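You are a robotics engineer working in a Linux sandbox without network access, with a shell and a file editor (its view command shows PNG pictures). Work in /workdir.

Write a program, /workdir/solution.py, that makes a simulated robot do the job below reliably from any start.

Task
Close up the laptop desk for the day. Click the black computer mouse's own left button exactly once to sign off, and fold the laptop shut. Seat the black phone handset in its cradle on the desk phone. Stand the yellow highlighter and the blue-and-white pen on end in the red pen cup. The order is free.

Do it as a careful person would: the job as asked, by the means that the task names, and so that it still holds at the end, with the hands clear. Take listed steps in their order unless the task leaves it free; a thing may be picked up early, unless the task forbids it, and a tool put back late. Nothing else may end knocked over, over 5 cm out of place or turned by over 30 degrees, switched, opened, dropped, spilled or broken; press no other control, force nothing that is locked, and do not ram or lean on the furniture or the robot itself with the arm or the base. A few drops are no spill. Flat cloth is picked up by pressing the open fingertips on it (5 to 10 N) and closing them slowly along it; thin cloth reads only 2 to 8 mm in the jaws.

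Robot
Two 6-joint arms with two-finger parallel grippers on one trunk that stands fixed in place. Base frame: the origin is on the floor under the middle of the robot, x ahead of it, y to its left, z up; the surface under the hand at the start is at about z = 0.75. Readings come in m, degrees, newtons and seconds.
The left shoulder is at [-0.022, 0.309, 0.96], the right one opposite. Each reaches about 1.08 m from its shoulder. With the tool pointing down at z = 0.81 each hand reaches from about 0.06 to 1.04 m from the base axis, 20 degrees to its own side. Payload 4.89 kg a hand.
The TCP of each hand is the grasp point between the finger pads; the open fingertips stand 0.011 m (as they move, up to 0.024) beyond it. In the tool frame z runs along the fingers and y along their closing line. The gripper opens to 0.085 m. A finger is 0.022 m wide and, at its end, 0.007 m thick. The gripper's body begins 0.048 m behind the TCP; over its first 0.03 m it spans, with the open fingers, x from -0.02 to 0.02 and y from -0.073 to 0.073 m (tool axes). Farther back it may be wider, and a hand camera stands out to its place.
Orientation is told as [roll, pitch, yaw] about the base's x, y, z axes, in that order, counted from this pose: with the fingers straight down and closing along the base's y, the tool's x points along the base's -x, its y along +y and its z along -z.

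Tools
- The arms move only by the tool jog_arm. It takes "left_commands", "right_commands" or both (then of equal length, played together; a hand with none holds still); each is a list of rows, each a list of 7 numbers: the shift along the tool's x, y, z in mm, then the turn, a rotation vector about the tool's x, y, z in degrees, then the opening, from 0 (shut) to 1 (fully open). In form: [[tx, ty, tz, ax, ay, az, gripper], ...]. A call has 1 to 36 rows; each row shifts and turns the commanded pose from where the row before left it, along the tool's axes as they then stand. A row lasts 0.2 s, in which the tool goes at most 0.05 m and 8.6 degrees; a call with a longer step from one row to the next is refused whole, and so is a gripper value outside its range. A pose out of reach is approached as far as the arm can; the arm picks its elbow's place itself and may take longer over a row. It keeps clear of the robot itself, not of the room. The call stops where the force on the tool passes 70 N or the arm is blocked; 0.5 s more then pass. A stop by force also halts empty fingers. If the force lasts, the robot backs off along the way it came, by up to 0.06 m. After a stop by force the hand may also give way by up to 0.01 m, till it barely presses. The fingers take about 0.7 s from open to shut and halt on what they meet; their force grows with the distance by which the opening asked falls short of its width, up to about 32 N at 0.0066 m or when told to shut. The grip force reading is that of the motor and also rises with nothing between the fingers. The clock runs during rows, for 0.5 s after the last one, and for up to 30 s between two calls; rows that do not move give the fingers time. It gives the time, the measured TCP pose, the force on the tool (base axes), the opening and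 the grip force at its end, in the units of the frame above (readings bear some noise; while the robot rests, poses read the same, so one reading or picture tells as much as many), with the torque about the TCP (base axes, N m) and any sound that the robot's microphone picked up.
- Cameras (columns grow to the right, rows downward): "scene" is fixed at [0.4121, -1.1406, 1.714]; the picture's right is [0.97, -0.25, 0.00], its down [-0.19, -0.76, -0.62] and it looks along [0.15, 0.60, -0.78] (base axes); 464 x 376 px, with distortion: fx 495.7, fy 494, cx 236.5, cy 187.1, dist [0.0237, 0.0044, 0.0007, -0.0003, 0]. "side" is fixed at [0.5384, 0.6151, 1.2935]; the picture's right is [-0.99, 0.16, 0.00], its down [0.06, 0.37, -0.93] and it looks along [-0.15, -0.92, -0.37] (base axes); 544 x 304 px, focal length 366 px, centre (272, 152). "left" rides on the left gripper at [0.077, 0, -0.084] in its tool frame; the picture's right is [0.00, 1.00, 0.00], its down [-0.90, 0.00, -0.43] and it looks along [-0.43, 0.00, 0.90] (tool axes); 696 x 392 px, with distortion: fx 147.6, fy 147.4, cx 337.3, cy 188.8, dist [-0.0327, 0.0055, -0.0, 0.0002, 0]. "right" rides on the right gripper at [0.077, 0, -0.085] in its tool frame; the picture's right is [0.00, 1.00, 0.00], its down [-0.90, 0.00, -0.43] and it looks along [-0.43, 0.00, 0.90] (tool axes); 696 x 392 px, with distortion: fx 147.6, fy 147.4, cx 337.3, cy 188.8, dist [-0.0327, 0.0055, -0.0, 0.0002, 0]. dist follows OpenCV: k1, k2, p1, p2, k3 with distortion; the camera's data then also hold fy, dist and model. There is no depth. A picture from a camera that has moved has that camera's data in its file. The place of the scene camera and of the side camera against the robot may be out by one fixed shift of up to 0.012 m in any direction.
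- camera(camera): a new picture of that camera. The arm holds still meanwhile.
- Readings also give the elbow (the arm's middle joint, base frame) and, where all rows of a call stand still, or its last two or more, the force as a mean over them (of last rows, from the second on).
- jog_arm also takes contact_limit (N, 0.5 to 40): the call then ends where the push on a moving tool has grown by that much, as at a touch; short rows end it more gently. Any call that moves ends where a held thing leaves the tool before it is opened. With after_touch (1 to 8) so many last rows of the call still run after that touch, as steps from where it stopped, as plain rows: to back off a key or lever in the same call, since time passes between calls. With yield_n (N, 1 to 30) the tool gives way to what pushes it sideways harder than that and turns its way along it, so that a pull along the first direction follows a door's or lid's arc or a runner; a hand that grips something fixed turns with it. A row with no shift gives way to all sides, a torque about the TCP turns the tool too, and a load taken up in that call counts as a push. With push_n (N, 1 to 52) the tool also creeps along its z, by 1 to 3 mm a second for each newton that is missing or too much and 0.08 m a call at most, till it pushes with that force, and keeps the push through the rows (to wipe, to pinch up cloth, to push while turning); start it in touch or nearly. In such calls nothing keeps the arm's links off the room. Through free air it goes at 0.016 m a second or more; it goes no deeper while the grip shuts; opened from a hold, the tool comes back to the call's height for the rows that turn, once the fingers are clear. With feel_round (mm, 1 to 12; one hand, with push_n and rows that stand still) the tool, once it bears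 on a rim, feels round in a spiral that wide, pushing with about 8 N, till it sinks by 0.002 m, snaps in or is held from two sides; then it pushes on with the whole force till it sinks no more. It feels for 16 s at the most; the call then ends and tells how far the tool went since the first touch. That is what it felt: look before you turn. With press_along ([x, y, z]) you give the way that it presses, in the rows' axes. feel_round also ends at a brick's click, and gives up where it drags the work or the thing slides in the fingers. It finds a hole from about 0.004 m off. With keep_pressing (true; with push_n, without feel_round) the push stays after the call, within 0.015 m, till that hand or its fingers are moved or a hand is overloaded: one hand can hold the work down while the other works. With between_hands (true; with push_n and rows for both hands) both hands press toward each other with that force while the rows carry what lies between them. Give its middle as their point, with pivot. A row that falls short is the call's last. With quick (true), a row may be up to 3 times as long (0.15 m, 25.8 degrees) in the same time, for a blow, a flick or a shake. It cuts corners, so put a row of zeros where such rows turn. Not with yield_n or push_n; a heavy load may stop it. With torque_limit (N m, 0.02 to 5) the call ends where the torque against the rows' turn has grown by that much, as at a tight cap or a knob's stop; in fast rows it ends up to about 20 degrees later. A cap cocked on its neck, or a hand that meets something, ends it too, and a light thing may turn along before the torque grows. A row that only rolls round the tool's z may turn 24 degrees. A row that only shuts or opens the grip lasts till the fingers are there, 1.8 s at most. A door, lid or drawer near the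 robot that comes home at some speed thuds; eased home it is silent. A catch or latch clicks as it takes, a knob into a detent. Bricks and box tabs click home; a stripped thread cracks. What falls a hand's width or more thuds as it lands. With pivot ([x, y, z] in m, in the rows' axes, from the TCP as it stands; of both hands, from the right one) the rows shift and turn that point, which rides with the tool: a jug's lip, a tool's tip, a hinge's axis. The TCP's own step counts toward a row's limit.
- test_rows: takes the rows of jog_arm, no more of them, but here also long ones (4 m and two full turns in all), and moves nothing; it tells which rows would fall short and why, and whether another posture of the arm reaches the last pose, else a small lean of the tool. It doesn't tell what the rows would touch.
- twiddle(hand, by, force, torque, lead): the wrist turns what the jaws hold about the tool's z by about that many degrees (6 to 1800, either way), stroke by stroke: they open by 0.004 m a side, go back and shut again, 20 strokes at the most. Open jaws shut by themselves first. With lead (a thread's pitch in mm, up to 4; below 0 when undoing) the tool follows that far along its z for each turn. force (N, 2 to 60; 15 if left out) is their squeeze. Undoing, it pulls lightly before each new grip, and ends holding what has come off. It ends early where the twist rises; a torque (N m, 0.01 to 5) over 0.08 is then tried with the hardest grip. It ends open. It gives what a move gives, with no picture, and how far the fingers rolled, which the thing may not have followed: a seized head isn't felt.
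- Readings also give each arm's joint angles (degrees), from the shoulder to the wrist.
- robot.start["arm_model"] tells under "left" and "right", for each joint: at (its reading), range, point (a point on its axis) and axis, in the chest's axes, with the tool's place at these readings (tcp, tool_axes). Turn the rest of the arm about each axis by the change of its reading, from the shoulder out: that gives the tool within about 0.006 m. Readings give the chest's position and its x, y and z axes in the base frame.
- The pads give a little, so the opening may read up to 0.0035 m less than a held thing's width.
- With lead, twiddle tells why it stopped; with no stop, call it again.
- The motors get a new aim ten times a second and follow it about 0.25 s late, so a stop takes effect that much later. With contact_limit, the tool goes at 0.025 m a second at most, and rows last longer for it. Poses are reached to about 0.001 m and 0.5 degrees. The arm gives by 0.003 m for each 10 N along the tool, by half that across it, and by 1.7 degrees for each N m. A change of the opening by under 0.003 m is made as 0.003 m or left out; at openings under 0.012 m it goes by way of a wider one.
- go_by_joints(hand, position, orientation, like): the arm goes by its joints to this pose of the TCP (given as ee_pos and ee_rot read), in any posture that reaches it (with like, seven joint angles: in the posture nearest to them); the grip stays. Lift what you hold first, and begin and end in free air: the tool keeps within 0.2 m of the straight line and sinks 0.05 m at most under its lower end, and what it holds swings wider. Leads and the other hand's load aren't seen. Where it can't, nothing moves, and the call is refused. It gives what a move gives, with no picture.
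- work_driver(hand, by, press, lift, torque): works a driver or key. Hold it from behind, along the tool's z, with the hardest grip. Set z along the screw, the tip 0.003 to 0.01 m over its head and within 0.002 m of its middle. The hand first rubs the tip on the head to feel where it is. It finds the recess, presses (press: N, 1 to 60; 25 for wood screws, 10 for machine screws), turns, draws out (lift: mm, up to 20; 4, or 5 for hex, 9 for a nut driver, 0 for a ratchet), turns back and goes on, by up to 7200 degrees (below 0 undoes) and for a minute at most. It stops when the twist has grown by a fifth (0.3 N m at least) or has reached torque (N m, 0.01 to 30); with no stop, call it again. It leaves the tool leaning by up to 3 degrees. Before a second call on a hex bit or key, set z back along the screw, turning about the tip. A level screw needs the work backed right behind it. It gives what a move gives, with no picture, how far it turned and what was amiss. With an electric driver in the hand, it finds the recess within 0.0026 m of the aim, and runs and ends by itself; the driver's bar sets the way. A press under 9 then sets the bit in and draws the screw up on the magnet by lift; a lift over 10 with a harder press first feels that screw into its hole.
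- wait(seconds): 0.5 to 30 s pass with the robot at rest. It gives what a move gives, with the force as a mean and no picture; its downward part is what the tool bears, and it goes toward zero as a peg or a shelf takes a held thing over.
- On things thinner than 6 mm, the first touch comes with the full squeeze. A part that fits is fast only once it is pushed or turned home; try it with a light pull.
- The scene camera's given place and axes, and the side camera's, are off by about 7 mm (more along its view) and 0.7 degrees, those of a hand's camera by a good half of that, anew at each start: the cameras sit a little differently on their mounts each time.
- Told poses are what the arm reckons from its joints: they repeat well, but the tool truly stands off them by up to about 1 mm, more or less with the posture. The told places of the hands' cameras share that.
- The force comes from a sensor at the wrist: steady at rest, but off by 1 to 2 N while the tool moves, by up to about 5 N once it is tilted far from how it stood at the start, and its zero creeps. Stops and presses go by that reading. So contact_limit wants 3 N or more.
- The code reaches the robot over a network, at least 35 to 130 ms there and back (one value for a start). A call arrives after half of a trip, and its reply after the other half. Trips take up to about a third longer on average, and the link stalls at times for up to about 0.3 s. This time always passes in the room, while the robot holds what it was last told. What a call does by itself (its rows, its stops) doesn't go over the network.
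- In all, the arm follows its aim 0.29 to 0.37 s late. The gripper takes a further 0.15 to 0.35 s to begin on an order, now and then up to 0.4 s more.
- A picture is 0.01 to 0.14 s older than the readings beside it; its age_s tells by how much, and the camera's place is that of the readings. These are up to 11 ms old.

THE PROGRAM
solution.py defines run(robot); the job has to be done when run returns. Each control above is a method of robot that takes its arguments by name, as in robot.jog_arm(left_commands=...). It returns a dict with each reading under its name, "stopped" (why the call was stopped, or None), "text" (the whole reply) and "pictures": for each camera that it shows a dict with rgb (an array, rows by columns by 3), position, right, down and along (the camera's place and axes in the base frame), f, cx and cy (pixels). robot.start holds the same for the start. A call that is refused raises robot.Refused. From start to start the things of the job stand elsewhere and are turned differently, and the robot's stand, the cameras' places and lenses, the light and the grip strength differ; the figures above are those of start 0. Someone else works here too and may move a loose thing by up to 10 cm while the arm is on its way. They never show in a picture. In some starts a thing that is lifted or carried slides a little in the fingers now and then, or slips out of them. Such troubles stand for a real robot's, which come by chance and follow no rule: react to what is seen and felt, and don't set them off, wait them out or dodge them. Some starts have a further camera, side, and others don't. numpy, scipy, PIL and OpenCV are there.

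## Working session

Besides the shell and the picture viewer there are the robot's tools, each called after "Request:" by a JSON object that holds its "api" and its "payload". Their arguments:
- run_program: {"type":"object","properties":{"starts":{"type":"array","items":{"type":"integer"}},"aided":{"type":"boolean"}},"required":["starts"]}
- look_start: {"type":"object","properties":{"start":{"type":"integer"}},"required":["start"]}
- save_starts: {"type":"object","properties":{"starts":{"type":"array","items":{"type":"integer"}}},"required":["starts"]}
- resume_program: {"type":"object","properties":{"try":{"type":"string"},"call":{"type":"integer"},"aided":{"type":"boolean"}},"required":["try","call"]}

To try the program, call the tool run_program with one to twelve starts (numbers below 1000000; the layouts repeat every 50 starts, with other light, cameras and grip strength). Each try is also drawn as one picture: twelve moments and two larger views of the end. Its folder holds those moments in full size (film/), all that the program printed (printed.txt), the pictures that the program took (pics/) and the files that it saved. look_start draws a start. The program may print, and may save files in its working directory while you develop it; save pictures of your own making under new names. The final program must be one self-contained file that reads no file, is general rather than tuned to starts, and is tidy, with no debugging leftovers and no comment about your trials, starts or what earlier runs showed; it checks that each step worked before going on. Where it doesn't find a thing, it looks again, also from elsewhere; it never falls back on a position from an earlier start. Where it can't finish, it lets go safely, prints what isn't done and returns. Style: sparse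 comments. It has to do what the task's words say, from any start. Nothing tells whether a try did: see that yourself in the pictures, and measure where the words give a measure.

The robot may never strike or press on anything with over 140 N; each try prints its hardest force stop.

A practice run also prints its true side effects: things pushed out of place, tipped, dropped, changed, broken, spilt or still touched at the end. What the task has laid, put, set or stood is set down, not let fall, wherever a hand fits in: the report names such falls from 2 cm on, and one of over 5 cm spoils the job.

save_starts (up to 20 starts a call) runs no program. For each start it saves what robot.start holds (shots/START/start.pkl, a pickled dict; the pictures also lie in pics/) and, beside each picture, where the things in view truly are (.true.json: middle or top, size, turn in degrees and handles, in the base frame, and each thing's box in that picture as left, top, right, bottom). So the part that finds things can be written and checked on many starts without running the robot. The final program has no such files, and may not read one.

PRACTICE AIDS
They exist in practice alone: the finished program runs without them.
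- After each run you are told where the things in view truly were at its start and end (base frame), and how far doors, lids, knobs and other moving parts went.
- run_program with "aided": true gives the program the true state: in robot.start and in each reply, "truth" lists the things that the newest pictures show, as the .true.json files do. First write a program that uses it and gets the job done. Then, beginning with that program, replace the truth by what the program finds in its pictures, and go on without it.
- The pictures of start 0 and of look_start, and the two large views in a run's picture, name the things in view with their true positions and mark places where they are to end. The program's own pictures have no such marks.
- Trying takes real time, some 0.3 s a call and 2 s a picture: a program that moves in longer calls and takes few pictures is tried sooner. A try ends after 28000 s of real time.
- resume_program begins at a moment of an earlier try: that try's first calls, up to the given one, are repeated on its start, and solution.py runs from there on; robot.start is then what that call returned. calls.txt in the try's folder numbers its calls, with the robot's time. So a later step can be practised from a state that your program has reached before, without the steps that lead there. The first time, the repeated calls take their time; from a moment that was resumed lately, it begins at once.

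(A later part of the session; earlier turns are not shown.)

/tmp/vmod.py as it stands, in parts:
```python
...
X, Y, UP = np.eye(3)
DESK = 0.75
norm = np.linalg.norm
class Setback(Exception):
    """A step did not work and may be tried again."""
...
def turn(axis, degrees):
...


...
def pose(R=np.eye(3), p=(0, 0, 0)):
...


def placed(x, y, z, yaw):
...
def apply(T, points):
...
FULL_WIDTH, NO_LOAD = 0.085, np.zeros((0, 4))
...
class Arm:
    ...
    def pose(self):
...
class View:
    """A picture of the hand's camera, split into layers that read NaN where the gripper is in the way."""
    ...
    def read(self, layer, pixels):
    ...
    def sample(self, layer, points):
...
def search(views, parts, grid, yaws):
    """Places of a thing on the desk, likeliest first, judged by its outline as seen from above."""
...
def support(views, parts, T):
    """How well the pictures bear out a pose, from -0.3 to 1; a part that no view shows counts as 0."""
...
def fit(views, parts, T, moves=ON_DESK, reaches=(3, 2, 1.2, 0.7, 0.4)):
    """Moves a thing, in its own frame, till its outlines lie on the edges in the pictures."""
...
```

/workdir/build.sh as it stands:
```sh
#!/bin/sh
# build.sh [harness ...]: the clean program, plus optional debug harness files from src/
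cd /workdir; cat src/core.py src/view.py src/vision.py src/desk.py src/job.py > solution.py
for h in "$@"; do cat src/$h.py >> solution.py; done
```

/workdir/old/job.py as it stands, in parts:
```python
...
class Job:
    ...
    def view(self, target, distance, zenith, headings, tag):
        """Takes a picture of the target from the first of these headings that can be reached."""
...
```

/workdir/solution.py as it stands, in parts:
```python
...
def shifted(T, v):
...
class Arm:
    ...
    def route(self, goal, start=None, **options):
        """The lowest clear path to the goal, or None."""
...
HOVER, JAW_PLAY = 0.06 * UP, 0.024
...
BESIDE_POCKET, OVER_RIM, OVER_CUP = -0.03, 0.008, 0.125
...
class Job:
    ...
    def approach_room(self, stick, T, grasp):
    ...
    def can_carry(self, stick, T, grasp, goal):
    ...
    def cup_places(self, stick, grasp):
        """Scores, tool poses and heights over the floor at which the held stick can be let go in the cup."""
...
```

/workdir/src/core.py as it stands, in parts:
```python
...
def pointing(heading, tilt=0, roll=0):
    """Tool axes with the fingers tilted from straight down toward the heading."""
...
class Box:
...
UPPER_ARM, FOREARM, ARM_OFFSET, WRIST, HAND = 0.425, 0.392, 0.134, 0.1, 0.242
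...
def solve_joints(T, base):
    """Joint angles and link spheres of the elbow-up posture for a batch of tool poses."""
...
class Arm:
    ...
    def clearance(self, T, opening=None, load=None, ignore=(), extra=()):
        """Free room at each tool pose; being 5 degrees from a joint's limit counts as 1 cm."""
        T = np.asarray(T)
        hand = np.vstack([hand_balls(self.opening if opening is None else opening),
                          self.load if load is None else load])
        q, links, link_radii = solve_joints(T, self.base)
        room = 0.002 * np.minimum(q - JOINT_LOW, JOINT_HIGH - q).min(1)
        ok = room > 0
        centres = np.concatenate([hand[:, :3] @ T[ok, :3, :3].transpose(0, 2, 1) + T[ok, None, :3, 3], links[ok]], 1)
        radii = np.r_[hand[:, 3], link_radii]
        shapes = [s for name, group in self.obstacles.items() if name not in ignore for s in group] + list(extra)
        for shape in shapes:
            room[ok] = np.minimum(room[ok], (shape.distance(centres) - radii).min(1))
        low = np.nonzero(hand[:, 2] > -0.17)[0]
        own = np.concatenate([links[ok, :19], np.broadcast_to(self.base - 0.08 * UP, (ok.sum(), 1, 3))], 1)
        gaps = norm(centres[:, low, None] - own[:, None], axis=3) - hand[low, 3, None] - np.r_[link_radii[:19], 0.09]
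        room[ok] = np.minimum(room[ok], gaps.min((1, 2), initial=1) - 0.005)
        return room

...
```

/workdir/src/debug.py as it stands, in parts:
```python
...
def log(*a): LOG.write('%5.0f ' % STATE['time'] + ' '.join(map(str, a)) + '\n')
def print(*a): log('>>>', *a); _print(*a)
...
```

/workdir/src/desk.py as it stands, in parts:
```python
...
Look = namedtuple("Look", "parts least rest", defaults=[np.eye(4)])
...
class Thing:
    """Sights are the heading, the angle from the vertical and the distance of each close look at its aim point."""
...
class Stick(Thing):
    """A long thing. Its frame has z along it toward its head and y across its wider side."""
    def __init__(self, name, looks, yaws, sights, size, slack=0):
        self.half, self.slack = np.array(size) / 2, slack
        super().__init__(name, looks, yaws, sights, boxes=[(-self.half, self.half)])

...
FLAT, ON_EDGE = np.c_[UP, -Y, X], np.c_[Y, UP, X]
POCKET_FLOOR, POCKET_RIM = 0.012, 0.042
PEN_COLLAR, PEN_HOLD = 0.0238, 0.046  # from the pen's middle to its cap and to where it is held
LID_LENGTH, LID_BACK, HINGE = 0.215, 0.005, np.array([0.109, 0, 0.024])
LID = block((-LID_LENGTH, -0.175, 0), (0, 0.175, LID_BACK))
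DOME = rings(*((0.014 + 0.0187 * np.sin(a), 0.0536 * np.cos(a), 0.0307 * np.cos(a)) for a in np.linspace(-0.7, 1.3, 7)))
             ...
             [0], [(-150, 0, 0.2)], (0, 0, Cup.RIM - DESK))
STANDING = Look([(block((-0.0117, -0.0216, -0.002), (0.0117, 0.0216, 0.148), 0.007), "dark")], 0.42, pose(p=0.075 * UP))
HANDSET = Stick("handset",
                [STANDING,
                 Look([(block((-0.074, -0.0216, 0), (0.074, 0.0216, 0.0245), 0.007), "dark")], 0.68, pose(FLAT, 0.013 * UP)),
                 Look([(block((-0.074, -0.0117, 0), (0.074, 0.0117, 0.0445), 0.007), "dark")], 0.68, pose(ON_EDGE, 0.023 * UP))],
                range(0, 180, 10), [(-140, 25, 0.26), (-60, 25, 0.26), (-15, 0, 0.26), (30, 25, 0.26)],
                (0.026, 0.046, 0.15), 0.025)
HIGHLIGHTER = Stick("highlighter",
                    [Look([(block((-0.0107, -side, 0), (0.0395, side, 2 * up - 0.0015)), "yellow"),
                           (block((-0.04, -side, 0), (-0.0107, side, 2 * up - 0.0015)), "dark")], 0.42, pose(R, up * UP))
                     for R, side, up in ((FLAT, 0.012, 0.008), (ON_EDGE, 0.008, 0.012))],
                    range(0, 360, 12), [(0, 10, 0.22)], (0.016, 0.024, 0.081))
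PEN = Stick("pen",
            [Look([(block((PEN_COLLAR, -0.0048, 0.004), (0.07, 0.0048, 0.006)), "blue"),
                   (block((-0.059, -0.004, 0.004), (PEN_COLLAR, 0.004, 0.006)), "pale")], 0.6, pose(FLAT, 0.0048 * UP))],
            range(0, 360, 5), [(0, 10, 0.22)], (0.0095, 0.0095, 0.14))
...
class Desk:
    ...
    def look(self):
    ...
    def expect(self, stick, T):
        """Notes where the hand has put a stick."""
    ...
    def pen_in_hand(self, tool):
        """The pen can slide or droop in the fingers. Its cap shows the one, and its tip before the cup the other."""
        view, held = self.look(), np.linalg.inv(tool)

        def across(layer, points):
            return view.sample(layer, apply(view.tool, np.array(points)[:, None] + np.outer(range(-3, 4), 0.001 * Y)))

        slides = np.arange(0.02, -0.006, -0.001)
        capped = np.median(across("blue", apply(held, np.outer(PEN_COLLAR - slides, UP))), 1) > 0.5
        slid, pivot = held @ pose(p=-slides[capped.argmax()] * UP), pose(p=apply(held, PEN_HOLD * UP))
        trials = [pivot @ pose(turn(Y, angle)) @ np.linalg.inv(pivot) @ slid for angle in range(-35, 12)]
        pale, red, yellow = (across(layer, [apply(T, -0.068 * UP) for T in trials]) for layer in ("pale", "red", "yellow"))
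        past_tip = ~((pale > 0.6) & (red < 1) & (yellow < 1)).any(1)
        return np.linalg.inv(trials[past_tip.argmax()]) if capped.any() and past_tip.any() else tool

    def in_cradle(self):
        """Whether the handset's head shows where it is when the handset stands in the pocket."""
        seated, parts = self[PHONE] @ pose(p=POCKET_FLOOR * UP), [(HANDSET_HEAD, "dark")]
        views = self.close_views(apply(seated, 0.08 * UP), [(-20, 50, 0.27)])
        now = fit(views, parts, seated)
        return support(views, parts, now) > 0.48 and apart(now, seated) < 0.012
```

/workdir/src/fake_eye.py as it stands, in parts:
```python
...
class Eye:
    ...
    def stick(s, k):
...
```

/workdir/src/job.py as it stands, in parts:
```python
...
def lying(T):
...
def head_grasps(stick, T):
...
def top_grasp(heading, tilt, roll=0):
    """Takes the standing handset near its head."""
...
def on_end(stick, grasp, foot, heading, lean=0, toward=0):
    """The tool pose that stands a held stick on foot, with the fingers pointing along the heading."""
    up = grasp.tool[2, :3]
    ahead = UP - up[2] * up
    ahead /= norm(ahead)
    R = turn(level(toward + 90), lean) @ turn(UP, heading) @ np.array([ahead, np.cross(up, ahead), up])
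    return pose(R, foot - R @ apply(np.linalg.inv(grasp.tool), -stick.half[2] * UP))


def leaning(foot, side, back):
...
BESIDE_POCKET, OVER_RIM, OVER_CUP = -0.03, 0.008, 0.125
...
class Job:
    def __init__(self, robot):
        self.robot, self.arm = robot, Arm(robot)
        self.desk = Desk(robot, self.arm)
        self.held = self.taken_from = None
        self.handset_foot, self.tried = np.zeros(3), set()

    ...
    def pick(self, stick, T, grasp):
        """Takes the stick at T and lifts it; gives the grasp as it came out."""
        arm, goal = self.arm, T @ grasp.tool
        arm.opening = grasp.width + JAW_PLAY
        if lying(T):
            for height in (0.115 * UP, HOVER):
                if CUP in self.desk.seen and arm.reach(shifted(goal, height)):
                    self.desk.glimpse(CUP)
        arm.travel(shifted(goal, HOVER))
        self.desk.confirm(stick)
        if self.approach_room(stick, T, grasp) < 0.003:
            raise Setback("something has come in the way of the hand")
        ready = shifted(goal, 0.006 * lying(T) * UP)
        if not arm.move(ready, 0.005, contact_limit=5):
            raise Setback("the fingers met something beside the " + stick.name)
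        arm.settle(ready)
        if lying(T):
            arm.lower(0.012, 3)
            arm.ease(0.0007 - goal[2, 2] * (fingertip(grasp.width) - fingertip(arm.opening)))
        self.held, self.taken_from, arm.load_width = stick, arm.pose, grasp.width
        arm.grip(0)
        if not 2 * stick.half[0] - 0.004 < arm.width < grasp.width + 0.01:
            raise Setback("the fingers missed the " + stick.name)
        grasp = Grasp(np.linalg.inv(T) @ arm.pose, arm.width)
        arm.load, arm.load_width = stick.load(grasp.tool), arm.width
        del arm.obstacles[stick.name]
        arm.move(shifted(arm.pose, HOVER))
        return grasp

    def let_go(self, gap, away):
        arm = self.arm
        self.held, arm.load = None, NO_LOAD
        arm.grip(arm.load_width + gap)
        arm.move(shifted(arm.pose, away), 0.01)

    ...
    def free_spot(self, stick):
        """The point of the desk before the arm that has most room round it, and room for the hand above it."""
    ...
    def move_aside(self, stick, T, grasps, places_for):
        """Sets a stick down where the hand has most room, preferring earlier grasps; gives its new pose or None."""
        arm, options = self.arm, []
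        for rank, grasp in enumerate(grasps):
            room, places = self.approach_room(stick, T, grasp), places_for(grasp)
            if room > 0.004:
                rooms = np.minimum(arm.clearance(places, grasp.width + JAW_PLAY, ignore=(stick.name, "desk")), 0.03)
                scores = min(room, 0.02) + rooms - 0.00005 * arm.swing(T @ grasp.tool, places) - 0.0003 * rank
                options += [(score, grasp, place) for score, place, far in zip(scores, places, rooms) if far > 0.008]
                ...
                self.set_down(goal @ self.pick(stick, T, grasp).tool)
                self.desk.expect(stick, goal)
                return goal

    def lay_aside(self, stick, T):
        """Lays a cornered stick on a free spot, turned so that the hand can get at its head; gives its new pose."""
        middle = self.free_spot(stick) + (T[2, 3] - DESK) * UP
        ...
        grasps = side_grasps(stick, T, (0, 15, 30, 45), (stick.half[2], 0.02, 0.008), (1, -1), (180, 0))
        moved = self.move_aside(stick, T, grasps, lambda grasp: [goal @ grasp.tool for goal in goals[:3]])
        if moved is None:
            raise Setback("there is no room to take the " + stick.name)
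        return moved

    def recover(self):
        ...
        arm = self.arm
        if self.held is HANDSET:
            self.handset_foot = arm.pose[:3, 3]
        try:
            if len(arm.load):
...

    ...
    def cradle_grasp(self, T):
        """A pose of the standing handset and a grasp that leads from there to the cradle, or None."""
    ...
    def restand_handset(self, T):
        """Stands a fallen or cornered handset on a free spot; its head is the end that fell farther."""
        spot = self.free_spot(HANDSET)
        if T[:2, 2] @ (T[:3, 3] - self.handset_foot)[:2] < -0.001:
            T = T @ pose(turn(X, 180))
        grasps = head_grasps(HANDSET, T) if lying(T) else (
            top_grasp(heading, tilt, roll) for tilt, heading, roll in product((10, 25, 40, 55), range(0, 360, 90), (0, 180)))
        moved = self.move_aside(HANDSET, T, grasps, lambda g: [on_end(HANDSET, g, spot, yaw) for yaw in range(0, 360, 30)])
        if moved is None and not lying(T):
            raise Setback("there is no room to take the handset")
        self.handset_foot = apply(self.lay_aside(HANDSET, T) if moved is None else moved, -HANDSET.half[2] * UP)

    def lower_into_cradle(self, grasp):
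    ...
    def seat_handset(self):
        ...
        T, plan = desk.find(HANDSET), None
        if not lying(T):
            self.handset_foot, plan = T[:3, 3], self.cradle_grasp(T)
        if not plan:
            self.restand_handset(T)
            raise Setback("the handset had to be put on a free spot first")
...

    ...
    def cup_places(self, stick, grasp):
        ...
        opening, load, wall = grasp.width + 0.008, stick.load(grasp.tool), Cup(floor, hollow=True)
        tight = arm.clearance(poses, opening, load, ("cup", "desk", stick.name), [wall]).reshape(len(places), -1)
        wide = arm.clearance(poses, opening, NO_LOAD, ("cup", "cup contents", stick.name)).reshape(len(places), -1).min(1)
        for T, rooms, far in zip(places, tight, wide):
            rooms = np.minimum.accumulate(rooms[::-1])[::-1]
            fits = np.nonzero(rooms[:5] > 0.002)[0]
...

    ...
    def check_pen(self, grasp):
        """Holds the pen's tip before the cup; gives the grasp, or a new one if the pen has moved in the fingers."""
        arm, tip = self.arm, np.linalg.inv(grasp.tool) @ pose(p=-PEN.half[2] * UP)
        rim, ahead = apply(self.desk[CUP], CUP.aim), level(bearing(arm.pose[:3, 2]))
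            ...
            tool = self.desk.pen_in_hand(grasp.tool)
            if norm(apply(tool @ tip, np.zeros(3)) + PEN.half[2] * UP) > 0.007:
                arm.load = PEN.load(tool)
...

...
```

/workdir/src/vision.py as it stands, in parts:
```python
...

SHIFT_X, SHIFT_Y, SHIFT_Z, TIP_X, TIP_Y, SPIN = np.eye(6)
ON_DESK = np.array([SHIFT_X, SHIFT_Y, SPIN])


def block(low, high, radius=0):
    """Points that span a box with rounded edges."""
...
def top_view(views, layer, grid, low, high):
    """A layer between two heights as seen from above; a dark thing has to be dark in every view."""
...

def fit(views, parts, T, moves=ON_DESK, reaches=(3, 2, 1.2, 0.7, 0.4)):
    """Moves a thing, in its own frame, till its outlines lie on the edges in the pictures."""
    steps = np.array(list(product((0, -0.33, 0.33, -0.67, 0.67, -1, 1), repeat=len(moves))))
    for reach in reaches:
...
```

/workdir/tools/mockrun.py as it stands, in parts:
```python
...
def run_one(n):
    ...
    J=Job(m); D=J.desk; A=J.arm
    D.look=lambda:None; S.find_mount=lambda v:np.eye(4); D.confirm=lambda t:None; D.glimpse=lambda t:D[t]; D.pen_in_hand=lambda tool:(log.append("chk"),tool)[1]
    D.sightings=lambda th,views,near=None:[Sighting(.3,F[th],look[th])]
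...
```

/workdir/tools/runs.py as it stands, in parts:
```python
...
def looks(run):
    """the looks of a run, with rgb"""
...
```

```bash
cd /workdir && python3 - <<'EOF'
import re
p='src/job.py'; s=open(p).read()
def rep(a,b):
    global s
    assert s.count(a)==1,(a,s.count(a)); s=s.replace(a,b)
rep("self.handset_foot, self.tried = np.zeros(3), set()","self.last_foot, self.tried = {HANDSET: np.zeros(3)}, set()")
rep("""        self.held, self.taken_from, arm.load_width = stick, arm.pose, grasp.width
""","""        self.held, self.taken_from, arm.load_width = stick, arm.pose, grasp.width
        self.last_foot[stick] = apply(T, stick.foot)
""")
rep("""        arm = self.arm
        self.held, arm.load = None, NO_LOAD
""","""        arm = self.arm
        self.last_foot[self.held] = apply(arm.pose @ np.linalg.inv(self.taken_from), self.last_foot[self.held])
        self.held, arm.load = None, NO_LOAD
""")
rep("""        if self.held is HANDSET:
            self.handset_foot = arm.pose[:3, 3]
""","")
rep('''        """Stands a fallen or cornered handset on a free spot; its head is the end that fell farther."""
        spot = self.free_spot(HANDSET)
        if T[:2, 2] @ (T[:3, 3] - self.handset_foot)[:2] < -0.001:
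            T = T @ pose(turn(X, 180))
        grasps = head_grasps(HANDSET, T) if lying(T) else (
            top_grasp(heading, tilt, roll) for tilt, heading, roll in product((10, 25, 40, 55), range(0, 360, 90), (0, 180)))
        moved = self.move_aside(HANDSET, T, grasps, lambda g: [on_end(HANDSET, g, spot, yaw) for yaw in range(0, 360, 30)])
        if moved is None and not lying(T):
            raise Setback("there is no room to take the handset")
        self.handset_foot = apply(self.lay_aside(HANDSET, T) if moved is None else moved, -HANDSET.half[2] * UP)
''','''        """Stands a fallen or cornered handset on a free spot. Its head shows the earpiece, or else fell farther."""
        if lying(T):
            head = self.desk.earpiece_end() or T[:3, 2] @ (T[:3, 3] - self.last_foot[HANDSET])
            T = T if head > 0 else T @ pose(turn(X, 180))
            grasps = head_grasps(HANDSET, T)
        else:
            ways = product((10, 25, 40, 55), range(0, 360, 90), (0, 180))
            grasps = (top_grasp(heading, tilt, roll) for tilt, heading, roll in ways)
        spot, yaws = self.free_spot(HANDSET), range(0, 360, 30)
        if not self.move_aside(HANDSET, T, grasps, lambda grasp: [on_end(HANDSET, grasp, spot, a) for a in yaws]):
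            self.lay_aside(HANDSET, T)
''')
rep('''gives its new pose or None."""
        arm, options = self.arm, []''','''false if it cannot."""
        arm, options = self.arm, []''')
rep("""                self.desk.expect(stick, goal)
                return goal
""","""                self.desk.expect(stick, goal)
                return True
        return False
""")
rep("""turned so that the hand can get at its head; gives its new pose.""","""turned so that the hand can get at its head.""")
rep("""        moved = self.move_aside(stick, T, grasps, lambda grasp: [goal @ grasp.tool for goal in goals[:3]])
        if moved is None:
            raise Setback("there is no room to take the " + stick.name)
        return moved
""","""        if not (lying(T) and self.move_aside(stick, T, grasps, lambda grasp: np.array(goals[:3]) @ grasp.tool)):
            raise Setback("there is no room to take the " + stick.name)
""")
rep("self.handset_foot, plan = T[:3, 3], self.cradle_grasp(T)","self.last_foot[HANDSET], plan = apply(T, HANDSET.foot), self.cradle_grasp(T)")
rep("apply(np.linalg.inv(grasp.tool), -stick.half[2] * UP)","apply(np.linalg.inv(grasp.tool), stick.foot)")
rep("pose(p=-PEN.half[2] * UP)","pose(p=PEN.foot)")
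rep("norm(apply(tool @ tip, np.zeros(3)) + PEN.half[2] * UP) > 0.007","norm((tool @ tip)[:3, 3] - PEN.foot) > 0.007")
open(p,'w').write(s)
p='src/desk.py'; s=open(p).read()
rep("""        self.half, self.slack = np.array(size) / 2, slack
""","""        self.half, self.foot, self.slack = np.array(size) / 2, -size[2] / 2 * UP, slack
""")
rep("""np.outer(PEN_COLLAR - slides, UP)""","""np.outer(PEN_COLLAR - BLUR - slides, UP)""")
rep("""PEN_COLLAR, PEN_HOLD = 0.0238, 0.046  # from the pen's middle to its cap and to where it is held
""","""PEN_COLLAR, PEN_HOLD = 0.0238, 0.046  # from the pen's middle to its cap and to where it is held
BLUR = 0.002  # how far the cap's blue bleeds onto the barrel of the held pen
""")
rep('''    def in_cradle(self):''','''    def earpiece_end(self):
        """1 or -1 for the end of the lying handset that shows the pale earpiece, 0 if neither does."""
        spots = [[(HANDSET.half[0], y, z) for y in np.linspace(-0.008, 0.008, 7)] for z in (0.051, 0.041, -0.041, -0.051)]
        step = self.look().sample("log", apply(self[HANDSET], spots)).mean(1) @ (1, -1, 1, -1)
        return np.sign(step) if abs(step) > 0.25 else 0

    def in_cradle(self):''')
open(p,'w').write(s)
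EOF
cat > exp/hs_ear.py <<'EOF'
import sys; sys.path.insert(0,'/workdir/tools')
from vt import *
for run,groups in (('010_start4',[range(40,44)]),('023_start2279',[range(18,22),range(26,30)])):
    L=looks('/workdir/runs/'+run)
    for g in groups:
        vs=[View(L[i],L[i]['pose'],L[i]['width'],L[i]['mount']) for i in g]
        t=L[g[-1]]['truth']['phone handset']; look=HANDSET.looks[1]
        best=max((fit(vs,look.parts,placed(*t['centre'][:2],DESK,t['yaw']+d)) for d in (0,90)),key=lambda T:support(vs,look.parts,T))
        spots = [[(HANDSET.half[0], y, z) for y in np.linspace(-0.008, 0.008, 7)] for z in (0.051, 0.041, -0.041, -0.051)]
        for dx in (-.003,-.0015,0,.0015,.003):
            print(run,dx,[round(float(v.sample("log", apply(best@placed(dx,0,0,0)@look.rest, spots)).mean(1) @ (1, -1, 1, -1)),2) for v in vs])
EOF
python3 exp/hs_ear.py
```

```text
010_start4 -0.003 [0.38, 0.34, 0.3, 0.23]
010_start4 -0.0015 [0.76, 0.77, 0.62, 0.59]
010_start4 0 [0.86, 0.87, 0.66, 0.7]
010_start4 0.0015 [0.86, 0.87, 0.65, 0.7]
010_start4 0.003 [0.86, 0.76, 0.65, 0.68]
023_start2279 -0.003 [1.02, 0.79, 0.58, 0.62]
023_start2279 -0.0015 [0.73, 0.62, 0.89, 0.58]
023_start2279 0 [0.72, 0.48, 0.67, 0.62]
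023_start2279 0.0015 [0.91, 0.67, 0.68, 0.76]
023_start2279 0.003 [0.44, 0.56, 0.74, 0.6]
023_start2279 -0.003 [0.56, 0.5, 0.25, 0.4]
023_start2279 -0.0015 [0.93, 0.7, 0.76, 0.63]
023_start2279 0 [0.55, 0.53, 0.69, 0.58]
023_start2279 0.0015 [0.75, 0.61, 0.6, 0.69]
023_start2279 0.003 [0.74, 0.6, 0.73, 0.7]
```

```bash
cd /workdir && python3 - <<'EOF'
import glob,re
n=0
for f in sorted(glob.glob('/workdir/runs/0[012]*/log.txt')):
    L=open(f).read().split('\n'); n+=1
    last=None
    for i,l in enumerate(L):
        m=re.search(r'see (handset|highlighter|pen) pic \d+ [14] views look (\d) margin (0\.\d+)',l)
        if m: last=m[1]+m[2]
        if 'slipped out' in l:
            after=[x.strip()[:130] for x in L[max(i-3,0):i+4] if 'moved' in x and 'has moved' not in x]
            print(f.split('/')[-2],l.split()[0],last,after)
print(n)
EOF
```

```text
011_start36 206 highlighter0 []
015_start0 291 highlighter0 []
015_start36 78 handset0 []
016_start0 219 highlighter0 []
016_start172 552 highlighter0 []
016_start226 288 pen0 []
016_start281 88 handset0 ['90   moved phone handset [0.636, -0.551, 0.825] -> [0.635, -0.548, 0.825] -160.0 -160.0 0 tcp [0.6353, -0.5404, 0.9405]']
017_start172 208 highlighter0 []
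017_start563 266 pen0 []
017_start614 300 pen0 []
020_start1207 80 handset0 ['82   moved phone handset [0.508, -0.73, 0.825] -> [0.51, -0.732, 0.825] 56.0 56.0 1 tcp [0.5006, -0.7285, 0.9405]']
020_start1260 400 pen0 []
020_start1415 280 pen0 []
023_start2279 78 handset0 ['79   moved phone handset [0.474, -0.665, 0.829] -> [0.544, -0.635, 0.763] -75.0 -47.0 90 tcp [0.4509, -0.6862, 0.9397]']
023_start2279 140 handset1 []
023_start2279 373 highlighter0 []
65
```

```bash
cd /workdir && python3 - <<'EOF'
p='src/job.py'; s=open(p).read()
def rep(a,b):
    global s
    assert s.count(a)==1,(a,s.count(a)); s=s.replace(a,b)
rep("""        if not (lying(T) and self.move_aside(stick, T, grasps, lambda grasp: np.array(goals[:3]) @ grasp.tool)):
""","""        if not self.move_aside(stick, T, grasps, lambda grasp: np.array(goals[:3]) @ grasp.tool):
""")
rep("""            self.lay_aside(HANDSET, T)
""","""            if not lying(T):
                raise Setback("there is no room to take the handset")
            self.lay_aside(HANDSET, T)
""")
open(p,'w').write(s)
EOF
for f in core view vision desk job; do awk -v f=$f 'length>120{print f":"NR": "length": "$0}' src/$f.py; done; python3 -m pyflakes --version 2>&1 | head -1
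```

```text
core:170: 126:     parts += [(w - s * link + t * left, 0.044) for s, t in ((0.1, -0.05), (0.1, -0.015), (0.1, 0.02), (0.05, 0), (-0.015, 0))]
core:259: 122:             if len(self.load) and (self.width < self.load_width - 0.004 or "left the tool" in str(self.reply["stopped"])):
view:35: 121:         self.layers = {"log": np.log(light + 0.05), "dark": (0.78 - np.sqrt(light)) / 0.16, "pale": (light - 0.1) / 0.15,
view:61: 121:         return cv2.remap(self.layers[layer], grid, None, cv2.INTER_LINEAR, borderValue=np.nan).reshape(pixels.shape[:-1])
view:130: 121:         gap = (np.cross(u, v) * base).sum(1) / np.hypot(norm(np.cross(base, u), axis=1), norm(np.cross(base, v), axis=1))
vision:48: 130:     weights = np.isfinite(values) / np.array([norm(points - view.origin, axis=2) ** 4 for view, points in product(views, levels)])
vision:63: 121:         sheet = np.pad(top_view(views, layer, grid, points[:, 2].min(), points[:, 2].max()), pad, constant_values=np.nan)
vision:124: 123:         tries = reach * steps @ np.linalg.inv(np.linalg.cholesky(rates.T @ rates / len(rates) + 0.01 * np.eye(len(moves))))
desk:56: 124: LAPTOP = Thing("laptop", [Look([(block((-0.106, -0.174, 0), (0.111, 0.174, top)), "dark")], 0.5) for top in (0.013, 0.028)],
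desk:68: 125:                  Look([(block((-0.074, -0.0216, 0), (0.074, 0.0216, 0.0245), 0.007), "dark")], 0.68, pose(FLAT, 0.013 * UP)),
desk:69: 129:                  Look([(block((-0.074, -0.0117, 0), (0.074, 0.0117, 0.0445), 0.007), "dark")], 0.68, pose(ON_EDGE, 0.023 * UP))],
desk:74: 121:                            (block((-0.04, -side, 0), (-0.0107, side, 2 * up - 0.0015)), "dark")], 0.42, pose(R, up * UP))
desk:79: 121:                    (block((-0.059, -0.004, 0.004), (PEN_COLLAR, 0.004, 0.006)), "pale")], 0.6, pose(FLAT, 0.0048 * UP))],
desk:228: 121:             self.arm.obstacles["cup contents"] = [Box(T @ frame, -half, half) for frame, half in self.cup_holds.values()]
desk:268: 121:         """Where a thing stands now, seen from where the hand is; if it is gone, the hand goes to look and comes back."""
desk:307: 123:         pale, red, yellow = (across(layer, [apply(T, -0.068 * UP) for T in trials]) for layer in ("pale", "red", "yellow"))
desk:313: 122:         spots = [[(HANDSET.half[0], y, z) for y in np.linspace(-0.008, 0.008, 7)] for z in (0.051, 0.041, -0.041, -0.051)]
job:196: 126:                           leaning((0, 0, POCKET_RIM + OVER_RIM), side, back + more), leaning(offset + foot * UP, side, back)])
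job:299: 121:         """The side of the shut fingers bears on the lid's edge, which holds the base down; then their tips take over."""
job:348: 122:         wide = arm.clearance(poses, opening, NO_LOAD, ("cup", "cup contents", stick.name)).reshape(len(places), -1).min(1)
job:446: 122:         pens = {"stand the %s in the cup" % stick.name: partial(self.stand_in_cup, stick) for stick in (HIGHLIGHTER, PEN)}
python3.13: No module named pyflakes
```

```bash
cd /workdir && python3 - <<'EOF'
def edit(p,pairs):
    s=open(p).read()
    for a,b in pairs:
        assert s.count(a)==1,(p,a,s.count(a)); s=s.replace(a,b)
    open(p,'w').write(s)
edit('src/core.py',[
("""    parts += [(w - s * link + t * left, 0.044) for s, t in ((0.1, -0.05), (0.1, -0.015), (0.1, 0.02), (0.05, 0), (-0.015, 0))]
""","""    parts += [(w - WRIST * link + s * left, 0.044) for s in (-0.05, -0.015, 0.02)]
    parts += [(w - s * link, 0.044) for s in (0.05, -0.015)]
"""),
("""            if len(self.load) and (self.width < self.load_width - 0.004 or "left the tool" in str(self.reply["stopped"])):
""","""            empty = self.width < self.load_width - 0.004 or "left the tool" in str(self.reply["stopped"])
            if len(self.load) and empty:
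"""),
("""        low = np.nonzero(hand[:, 2] > -0.17)[0]
        own = np.concatenate([links[ok, :19], np.broadcast_to(self.base - 0.08 * UP, (ok.sum(), 1, 3))], 1)
        gaps = norm(centres[:, low, None] - own[:, None], axis=3) - hand[low, 3, None] - np.r_[link_radii[:19], 0.09]
""","""        # The hand also has to keep off the arm's own links, short of the wrist, and off its base.
        low = np.nonzero(hand[:, 2] > -0.17)[0]
        own = np.concatenate([links[ok, :-6], np.broadcast_to(self.base - 0.08 * UP, (ok.sum(), 1, 3))], 1)
        gaps = norm(centres[:, low, None] - own[:, None], axis=3) - hand[low, 3, None] - np.r_[link_radii[:-6], 0.09]
"""),
])
edit('src/view.py',[
("""        self.layers = {"log": np.log(light + 0.05), "dark": (0.78 - np.sqrt(light)) / 0.16, "pale": (light - 0.1) / 0.15,
""","""        self.layers = {"log": np.log(light + 0.05),
                       "dark": (0.78 - np.sqrt(light)) / 0.16,
                       "pale": (light - 0.1) / 0.15,
"""),
("""        return cv2.remap(self.layers[layer], grid, None, cv2.INTER_LINEAR, borderValue=np.nan).reshape(pixels.shape[:-1])
""","""        values = cv2.remap(self.layers[layer], grid, None, cv2.INTER_LINEAR, borderValue=np.nan)
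        return values.reshape(pixels.shape[:-1])
"""),
("""        gap = (np.cross(u, v) * base).sum(1) / np.hypot(norm(np.cross(base, u), axis=1), norm(np.cross(base, v), axis=1))
""","""        gap = (np.cross(u, v) * base).sum(1) / np.hypot(*(norm(np.cross(base, ray), axis=1) for ray in (u, v)))
"""),
])
edit('src/vision.py',[
("""    weights = np.isfinite(values) / np.array([norm(points - view.origin, axis=2) ** 4 for view, points in product(views, levels)])
""","""    ranges = np.array([norm(points - view.origin, axis=2) for view, points in product(views, levels)])
    weights = np.isfinite(values) / ranges ** 4
"""),
("""        sheet = np.pad(top_view(views, layer, grid, points[:, 2].min(), points[:, 2].max()), pad, constant_values=np.nan)
        shifts = np.lib.stride_tricks.sliding_window_view(sheet, total.shape[1:])
""","""        sheet = top_view(views, layer, grid, points[:, 2].min(), points[:, 2].max())
        shifts = np.lib.stride_tricks.sliding_window_view(np.pad(sheet, pad, constant_values=np.nan), sheet.shape)
"""),
("""        tries = reach * steps @ np.linalg.inv(np.linalg.cholesky(rates.T @ rates / len(rates) + 0.01 * np.eye(len(moves))))
""","""        spread = rates.T @ rates / len(rates) + 0.01 * np.eye(len(moves))
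        tries = reach * steps @ np.linalg.inv(np.linalg.cholesky(spread))
"""),
])
edit('src/desk.py',[
("""LAPTOP = Thing("laptop", [Look(""","""LAPTOP = Thing("laptop",
               [Look("""),
("""STANDING = Look([(block((-0.0117, -0.0216, -0.002), (0.0117, 0.0216, 0.148), 0.007), "dark")], 0.42, pose(p=0.075 * UP))
HANDSET = Stick("handset",
                [STANDING,
                 Look([(block((-0.074, -0.0216, 0), (0.074, 0.0216, 0.0245), 0.007), "dark")], 0.68, pose(FLAT, 0.013 * UP)),
                 Look([(block((-0.074, -0.0117, 0), (0.074, 0.0117, 0.0445), 0.007), "dark")], 0.68, pose(ON_EDGE, 0.023 * UP))],
""","""STANDING = Look([(block((-0.0117, -0.0216, -0.002), (0.0117, 0.0216, 0.148), 0.007), "dark")], 0.42, pose(p=0.075 * UP))
FALLEN = [Look([(block((-0.074, -side, 0), (0.074, side, 2 * up - 0.0015), 0.007), "dark")], 0.68, pose(R, up * UP))
          for R, side, up in ((FLAT, 0.0216, 0.013), (ON_EDGE, 0.0117, 0.023))]
HANDSET = Stick("handset", [STANDING, *FALLEN],
"""),
("""                           (block((-0.04, -side, 0), (-0.0107, side, 2 * up - 0.0015)), "dark")], 0.42, pose(R, up * UP))
""","""                           (block((-0.04, -side, 0), (-0.0107, side, 2 * up - 0.0015)), "dark")],
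                          0.42, pose(R, up * UP))
"""),
("""                   (block((-0.059, -0.004, 0.004), (PEN_COLLAR, 0.004, 0.006)), "pale")], 0.6, pose(FLAT, 0.0048 * UP))],
""","""                   (block((-0.059, -0.004, 0.004), (PEN_COLLAR, 0.004, 0.006)), "pale")],
                  0.6, pose(FLAT, 0.0048 * UP))],
"""),
("""[Box(T @ frame, -half, half) for frame, half in self.cup_holds.values()]""","""[Box(T @ at, -half, half) for at, half in self.cup_holds.values()]"""),
("""seen from where the hand is; if it is gone, the hand goes to look and comes back.""","""seen from where the hand is; if it is gone, the hand goes to look for it."""),
("""        pale, red, yellow = (across(layer, [apply(T, -0.068 * UP) for T in trials]) for layer in ("pale", "red", "yellow"))
""","""        tips = [apply(T, PEN.foot + 0.002 * UP) for T in trials]
        pale, red, yellow = (across(layer, tips) for layer in ("pale", "red", "yellow"))
"""),
("""        spots = [[(HANDSET.half[0], y, z) for y in np.linspace(-0.008, 0.008, 7)] for z in (0.051, 0.041, -0.041, -0.051)]
        step = self.look().sample("log", apply(self[HANDSET], spots)).mean(1) @ (1, -1, 1, -1)
""","""        bars = [[(HANDSET.half[0], y / 1000, z) for y in range(-8, 9, 2)] for z in (0.051, 0.041, -0.041, -0.051)]
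        step = self.look().sample("log", apply(self[HANDSET], bars)).mean(1) @ (1, -1, 1, -1)
"""),
])
edit('src/job.py',[
("""                          leaning((0, 0, POCKET_RIM + OVER_RIM), side, back + more), leaning(offset + foot * UP, side, back)])
""","""                          leaning((0, 0, POCKET_RIM + OVER_RIM), side, back + more),
                          leaning(offset + foot * UP, side, back)])
"""),
("""The side of the shut fingers bears on the lid's edge, which holds the base down; then their tips take over.""","""The side of the shut fingers bears on the lid's edge, holding the base down; then their tips take over."""),
("""        tight = arm.clearance(poses, opening, load, ("cup", "desk", stick.name), [wall]).reshape(len(places), -1)
        wide = arm.clearance(poses, opening, NO_LOAD, ("cup", "cup contents", stick.name)).reshape(len(places), -1).min(1)
        for T, rooms, far in zip(places, tight, wide):
""","""        tight = arm.clearance(poses, opening, load, ("cup", "desk", stick.name), [wall]).reshape(-1, len(drops))
        wide = arm.clearance(poses, opening, NO_LOAD, ("cup", "cup contents", stick.name)).reshape(-1, len(drops))
        for T, rooms, far in zip(places, tight, wide.min(1)):
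"""),
("""        pens = {"stand the %s in the cup" % stick.name: partial(self.stand_in_cup, stick) for stick in (HIGHLIGHTER, PEN)}
""","""        pens = {"stand the %s in the cup" % stick.name: partial(self.stand_in_cup, stick)
                for stick in (HIGHLIGHTER, PEN)}
"""),
])
EOF
./build.sh; awk 'length>120{print NR": "length": "$0}' solution.py
python3 - <<'EOF'
import sys; sys.path.insert(0,'/workdir'); import solution as S, numpy as np, ast, re
q,c,r=S.solve_joints(S.pose(S.pointing(0),(.5,-.5,1))[None],np.array([0,-.3,.96])); print(len(r))
src=open('/workdir/solution.py').read()
names=set(re.findall(r'[A-Za-z_]\w*',src))
for n in sorted(names):
    if len(re.findall(r'\b'+n+r'\b',src))==1 and (n.isupper() or ('def '+n) in src): print('once:',n)
EOF
```

```text
25
once: INTER_LINEAR
once: SHIFT_Z
once: TCP
once: TIP_X
once: TIP_Y
once: TM_CCOEFF_NORMED
once: __getitem__
once: bear
once: came
once: cover
once: dist
once: let
once: open
once: set
once: shift
once: so
once: split
```

```bash
cd /workdir && grep -n "fit(\|moves\|ON_DESK" src/{vision,desk,job}.py | cut -c1-150; python3 - <<'EOF'
def edit(p,pairs):
    s=open(p).read()
    for a,b in pairs:
        assert s.count(a)==1,(p,a,s.count(a)); s=s.replace(a,b)
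    open(p,'w').write(s)
edit('/workdir/src/vision.py',[
("""SHIFT_X, SHIFT_Y, SHIFT_Z, TIP_X, TIP_Y, SPIN = np.eye(6)
ON_DESK = np.array([SHIFT_X, SHIFT_Y, SPIN])


""",""),
('''def fit(views, parts, T, moves=ON_DESK, reaches=(3, 2, 1.2, 0.7, 0.4)):
    """Moves a thing, in its own frame, till its outlines lie on the edges in the pictures."""
''','''def fit(views, parts, T, reaches=(3, 2, 1.2, 0.7, 0.4)):
    """Shifts and turns a thing on the desk till its outlines lie on the edges in the pictures."""
    moves = np.eye(6)[[0, 1, 5]]
'''),
])
EOF
./build.sh; (OMP_NUM_THREADS=1 timeout 550 python3 tools/mockrun.py 0 36 300-311 > v/m1.txt 2>&1 & OMP_NUM_THREADS=1 timeout 550 python3 tools/mockrun.py 200-211 > v/m2.txt 2>&1; wait; cat v/m1.txt v/m2.txt | cut -c1-250)
```

```text
src/vision.py:6:ON_DESK = np.array([SHIFT_X, SHIFT_Y, SPIN])
src/vision.py:110:def fit(views, parts, T, moves=ON_DESK, reaches=(3, 2, 1.2, 0.7, 0.4)):
src/vision.py:112:    steps = np.array(list(product((0, -0.33, 0.33, -0.67, 0.67, -1, 1), repeat=len(moves))))
src/vision.py:115:        trials = [T @ nudge(move) @ np.linalg.inv(T) for move in moves]
src/vision.py:125:        spread = rates.T @ rates / len(rates) + 0.01 * np.eye(len(moves))
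src/vision.py:128:        T = T @ nudge(tries[gains[np.arange(len(gains)), cells].sum(1).argmax()] @ moves)
src/desk.py:187:            split_at_mat(views, fit(views, MAT.looks[0].parts, self[MAT]))
src/desk.py:212:                T = fit(views, look.parts, T, reaches=(4, 2))
src/desk.py:215:            T = fit(views, look.parts, T)
src/desk.py:263:        now = fit(views, parts, T)
src/desk.py:324:        now = fit(views, parts, seated)
0  rows 755 cpu 9 | hs tilt 20 sc 0.012 | lid y0.00 t50 x-1 | hig t60 d0 tool16 | pen t40 d0 tool44 | chk | All done.
36  rows 753 cpu 10 | hs tilt 24 sc 0.005 | lid y0.00 t50 x-1 | hig t60 d0 tool16 | pen t40 d0 tool44 | chk | All done.
Traceback (most recent call last):
  File "/workdir/tools/mockrun.py", line 80, in <module>
    for n in (range(int(a.split('-')[0]),int(a.split('-')[1])+1) if '-' in a else [int(a)]): run_one(n)
                                                                                             ~~~~~~~^^^
  File "/workdir/tools/mockrun.py", line 76, in run_one
    t=time.time(); w=[F[k][:2,3].round(2).tolist()+[round(bearing(F[k][:3,0]))] for k in (HANDSET,HIGHLIGHTER,PEN)]; J.run(); print(n,w if 'Not' in log[-1] else '','rows',m.rows,'cpu %.0f'%(time.time()-t),'|',' | '.join(log),flush=True)
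                                                                                                                     ~~~~~^^
  File "/workdir/solution.py", line 1351, in run
    left = {name: step for name, step in {**left, **pens}.items() if not self.attempt(step)}
                                                                         ~~~~~~~~~~~~^^^^^^
  File "/workdir/solution.py", line 1332, in attempt
    step()
    ~~~~^^
  File "/workdir/solution.py", line 1167, in seat_handset
    self.restand_handset(T)
    ~~~~~~~~~~~~~~~~~~~~^^^
  File "/workdir/solution.py", line 1122, in restand_handset
    head = self.desk.earpiece_end() or T[:3, 2] @ (T[:3, 3] - self.last_foot[HANDSET])
           ~~~~~~~~~~~~~~~~~~~~~~^^
  File "/workdir/solution.py", line 892, in earpiece_end
    step = self.look().sample("log", apply(self[HANDSET], bars)).mean(1) @ (1, -1, 1, -1)
           ^^^^^^^^^^^^^^^^^^
AttributeError: 'NoneType' object has no attribute 'sample'
200  rows 714 cpu 8 | hs tilt 20 sc 0.012 | lid y0.00 t50 x-1 | hig t60 d0 tool16 | pen t40 d0 tool44 | chk | All done.
201  rows 699 cpu 9 | hs tilt 20 sc 0.012 | lid y0.03 t50 x-1 | hig t50 d6 tool26 | pen t40 d0 tool44 | chk | All done.
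202  rows 699 cpu 10 | hs tilt 20 sc 0.012 | lid y0.00 t50 x-1 | hig t60 d0 tool16 | pen t30 d0 tool54 | chk | All done.
203 [[0.57, -0.57, -38], [0.34, -0.39, 5], [0.4, 0.03, 113]] rows 1230 cpu 7 | hs tilt 20 sc 0.012 | lid y0.00 t50 x-1 | PUT [ 0.57 -0.51] | PUT [ 0.57 -0.51] | PUT [ 0.57 -0.51] | pen t30 d0 tool54 | chk | PUT [ 0.57 -0.51] | PUT [ 0.57 -0.51] | PUT
204  rows 805 cpu 8 | hs tilt 20 sc 0.012 | lid y0.00 t50 x-1 | PUT [ 0.58 -0.45] | hig t60 d0 tool16 | pen t40 d0 tool44 | chk | All done.
205  rows 759 cpu 10 | hs tilt 20 sc 0.012 | lid y0.00 t50 x-1 | hig t60 d0 tool16 | pen t30 d0 tool54 | chk | All done.
206  rows 771 cpu 7 | hs tilt 20 sc 0.012 | lid y0.00 t50 x-1 | hig t50 d6 tool26 | pen t10 d0 tool74 | chk | All done.
207  rows 877 cpu 9 | PUT [ 0.58 -0.54] | hs tilt 20 sc 0.012 | lid y0.00 t50 x-1 | hig t60 d0 tool16 | pen t40 d0 tool44 | chk | All done.
208  rows 696 cpu 9 | hs tilt 20 sc 0.012 | lid y0.06 t50 x-1 | hig t60 d0 tool16 | pen t40 d0 tool44 | chk | All done.
209  rows 762 cpu 8 | hs tilt 20 sc 0.012 | lid y0.00 t50 x-1 | hig t60 d0 tool16 | pen t40 d0 tool44 | chk | All done.
210  rows 757 cpu 8 | hs tilt 20 sc 0.012 | lid y0.00 t50 x-1 | hig t60 d0 tool16 | pen t40 d0 tool44 | chk | All done.
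211  rows 857 cpu 9 | hs tilt 20 sc 0.012 | lid y0.03 t50 x-1 | hig t60 d0 tool16 | PUT [ 0.4  -0.42] | pen t40 d0 tool44 | chk | All done.
```

```bash
cd /workdir && sed -i 's/D.glimpse=lambda t:D\[t\];/D.glimpse=lambda t:D[t]; D.earpiece_end=lambda:0;/; s/for k in (HANDSET,HIGHLIGHTER,PEN)\]; J.run()/for k in (HANDSET,HIGHLIGHTER,PEN,CUP,PHONE)]; J.run()/' tools/mockrun.py; (OMP_NUM_THREADS=1 timeout 570 python3 tools/mockrun.py 203 300-325 > v/m1.txt 2>&1 & OMP_NUM_THREADS=1 timeout 570 python3 tools/mockrun.py 212-250 > v/m2.txt 2>&1; wait; cat v/m1.txt v/m2.txt | grep -v "All done" | cut -c1-330; cat v/m1.txt v/m2.txt | grep -c "All done")
```

```text
203 [[0.57, -0.57, -38], [0.34, -0.39, 5], [0.4, 0.03, 113], [0.4, -0.23, -97], [0.84, -0.8, -50]] rows 1230 cpu 8 | hs tilt 20 sc 0.012 | lid y0.00 t50 x-1 | PUT [ 0.57 -0.51] | PUT [ 0.57 -0.51] | PUT [ 0.57 -0.51] | pen t30 d0 tool54 | chk | PUT [ 0.57 -0.51] | PUT [ 0.57 -0.51] | PUT [ 0.57 -0.51] | Not done: stand the highl
303 [[0.67, -0.57, -86], [0.43, -0.4, 150], [0.41, -0.03, 102], [0.42, -0.24, 0], [0.89, -0.85, -50]] rows 1320 cpu 8 | PUT [ 0.61 -0.52] | hs tilt 20 sc 0.012 | lid y0.00 t50 x-1 | PUT [ 0.61 -0.52] | PUT [ 0.61 -0.52] | PUT [ 0.61 -0.52] | pen t40 d0 tool44 | chk | PUT [ 0.61 -0.52] | PUT [ 0.61 -0.52] | PUT [ 0.61 -0.52] | No
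309 [[0.49, -0.69, -83], [0.34, -0.34, 40], [0.39, -0.01, 100], [0.35, -0.2, 0], [0.84, -0.8, -50]] rows 1546 cpu 12 | PUT [ 0.56 -0.47] | PUT [ 0.56 -0.47] | hs tilt 20 sc 0.012 | lid y0.00 t50 x-1 | PUT [ 0.56 -0.47] | PUT [ 0.56 -0.47] | PUT [ 0.56 -0.47] | pen t30 d0 tool54 | chk | PUT [ 0.56 -0.47] | PUT [ 0.56 -0.47] | PUT
234 [[0.56, -0.42, -108], [0.31, -0.3, 19], [0.43, -0.08, 99], [0.35, -0.23, -72], [0.84, -0.8, -50]] rows 912 cpu 9 | hs tilt 20 sc 0.012 | lid y0.00 t50 x-1 | Setback: there is no room to take the highlighter | Setback: there is no room to take the highlighter | Setback: there is no room to take the highlighter | pen t20 d0 to
62
```

```bash
cd /workdir && cat > exp/dbg203.py <<'EOF'
import sys; sys.path.insert(0,'/workdir/tools')
import mockrun as M; S=M.S
from solution import *
orig=Job.cup_grasp
def cg(s,stick,T):
    r=orig(s,stick,T)
    if stick is HIGHLIGHTER:
        print('T',T[:3,3].round(3),'axis',T[:3,2].round(2),'x',T[:3,0].round(2),'->',r is not None)
        for g in head_grasps(stick,T):
            room=s.approach_room(stick,T,g); pl=list(s.cup_places(stick,g))
            lifted=shifted(T@g.tool,HOVER)
            print('   room %.3f'%room,'places',len(pl),'q',solve_joints(lifted[None],s.arm.base)[0].round(),'route',s.arm.route(lifted,opening=g.width+JAW_PLAY) is not None, 'from',solve_joints(s.arm.pose[None],s.arm.base)[0].round(), sum(s.can_carry(stick,T,g,shifted(p,(OVER_CUP-d)*UP)) for _,p,d in pl[:6]))
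    return r
Job.cup_grasp=cg
for n in sys.argv[1:]: M.run_one(int(n))
EOF
OMP_NUM_THREADS=1 python3 exp/dbg203.py 203 309 234 2>&1 | cut -c1-220 | awk '!s[$0]++'
```

```text
T [ 0.344 -0.388  0.758] axis [1.   0.09 0.  ] x [0. 0. 1.] -> False
   room -0.017 places 22 q [[ -9.  29. 109.  79. 102.  -7.]] route True from [[-19. -16. 143. 127.  90. -19.]] 6
   room -0.009 places 19 q [[ -9.  22. 115.  88. 101.  -9.]] route True from [[-19. -16. 143. 127.  90. -19.]] 6
T [ 0.57  -0.51   0.758] axis [0.42 0.91 0.  ] x [0. 0. 1.] -> False
   room -0.012 places 22 q [[  0.  38.  97.  99. 142. -47.]] route False from [[-23.  17. 109. 127.  90. -23.]] 0
   room 0.004 places 19 q [[ -2.  34. 102. 111. 135. -57.]] route True from [[-23.  17. 109. 127.  90. -23.]] 6
203 [[0.57, -0.57, -38], [0.34, -0.39, 5], [0.4, 0.03, 113], [0.4, -0.23, -97], [0.84, -0.8, -50]] rows 1230 cpu 18 | hs tilt 20 sc 0.012 | lid y0.00 t50 x-1 | PUT [ 0.57 -0.51] | PUT [ 0.57 -0.51] | PUT [ 0.57 -0.51] | 
T [ 0.34  -0.339  0.758] axis [0.77 0.64 0.  ] x [0. 0. 1.] -> False
   room -0.010 places 21 q [[ 12.  29. 111.  82. 113. -15.]] route False from [[-10. -15. 142. 127.  90. -10.]] 0
   room -0.010 places 15 q [[ 11.  22. 117.  92. 112. -20.]] route False from [[-10. -15. 142. 127.  90. -10.]] 0
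T [ 0.56  -0.47   0.758] axis [0.35 0.94 0.  ] x [0. 0. 1.] -> False
   room -0.012 places 21 q [[  5.  37. 101. 101. 142. -47.]] route False from [[-20.  15. 112. 127.  90. -20.]] 0
   room 0.004 places 15 q [[  3.  32. 105. 112. 135. -57.]] route True from [[-20.  15. 112. 127.  90. -20.]] 6
309 [[0.49, -0.69, -83], [0.34, -0.34, 40], [0.39, -0.01, 100], [0.35, -0.2, 0], [0.84, -0.8, -50]] rows 1546 cpu 16 | PUT [ 0.56 -0.47] | PUT [ 0.56 -0.47] | hs tilt 20 sc 0.012 | lid y0.00 t50 x-1 | PUT [ 0.56 -0.47] |
T [ 0.311 -0.304  0.758] axis [0.94 0.33 0.  ] x [0. 0. 1.] -> False
   room -0.010 places 19 q [[  7.  28. 111.  79. 100.  -6.]] route False from [[ -4. -19. 144. 126.  90.  -4.]] 0
   room -0.013 places 14 q [[  7.  21. 117.  88. 100.  -8.]] route False from [[ -4. -19. 144. 126.  90.  -4.]] 0
234 [[0.56, -0.42, -108], [0.31, -0.3, 19], [0.43, -0.08, 99], [0.35, -0.23, -72], [0.84, -0.8, -50]] rows 912 cpu 13 | hs tilt 20 sc 0.012 | lid y0.00 t50 x-1 | Setback: there is no room to take the highlighter | Setbac
```

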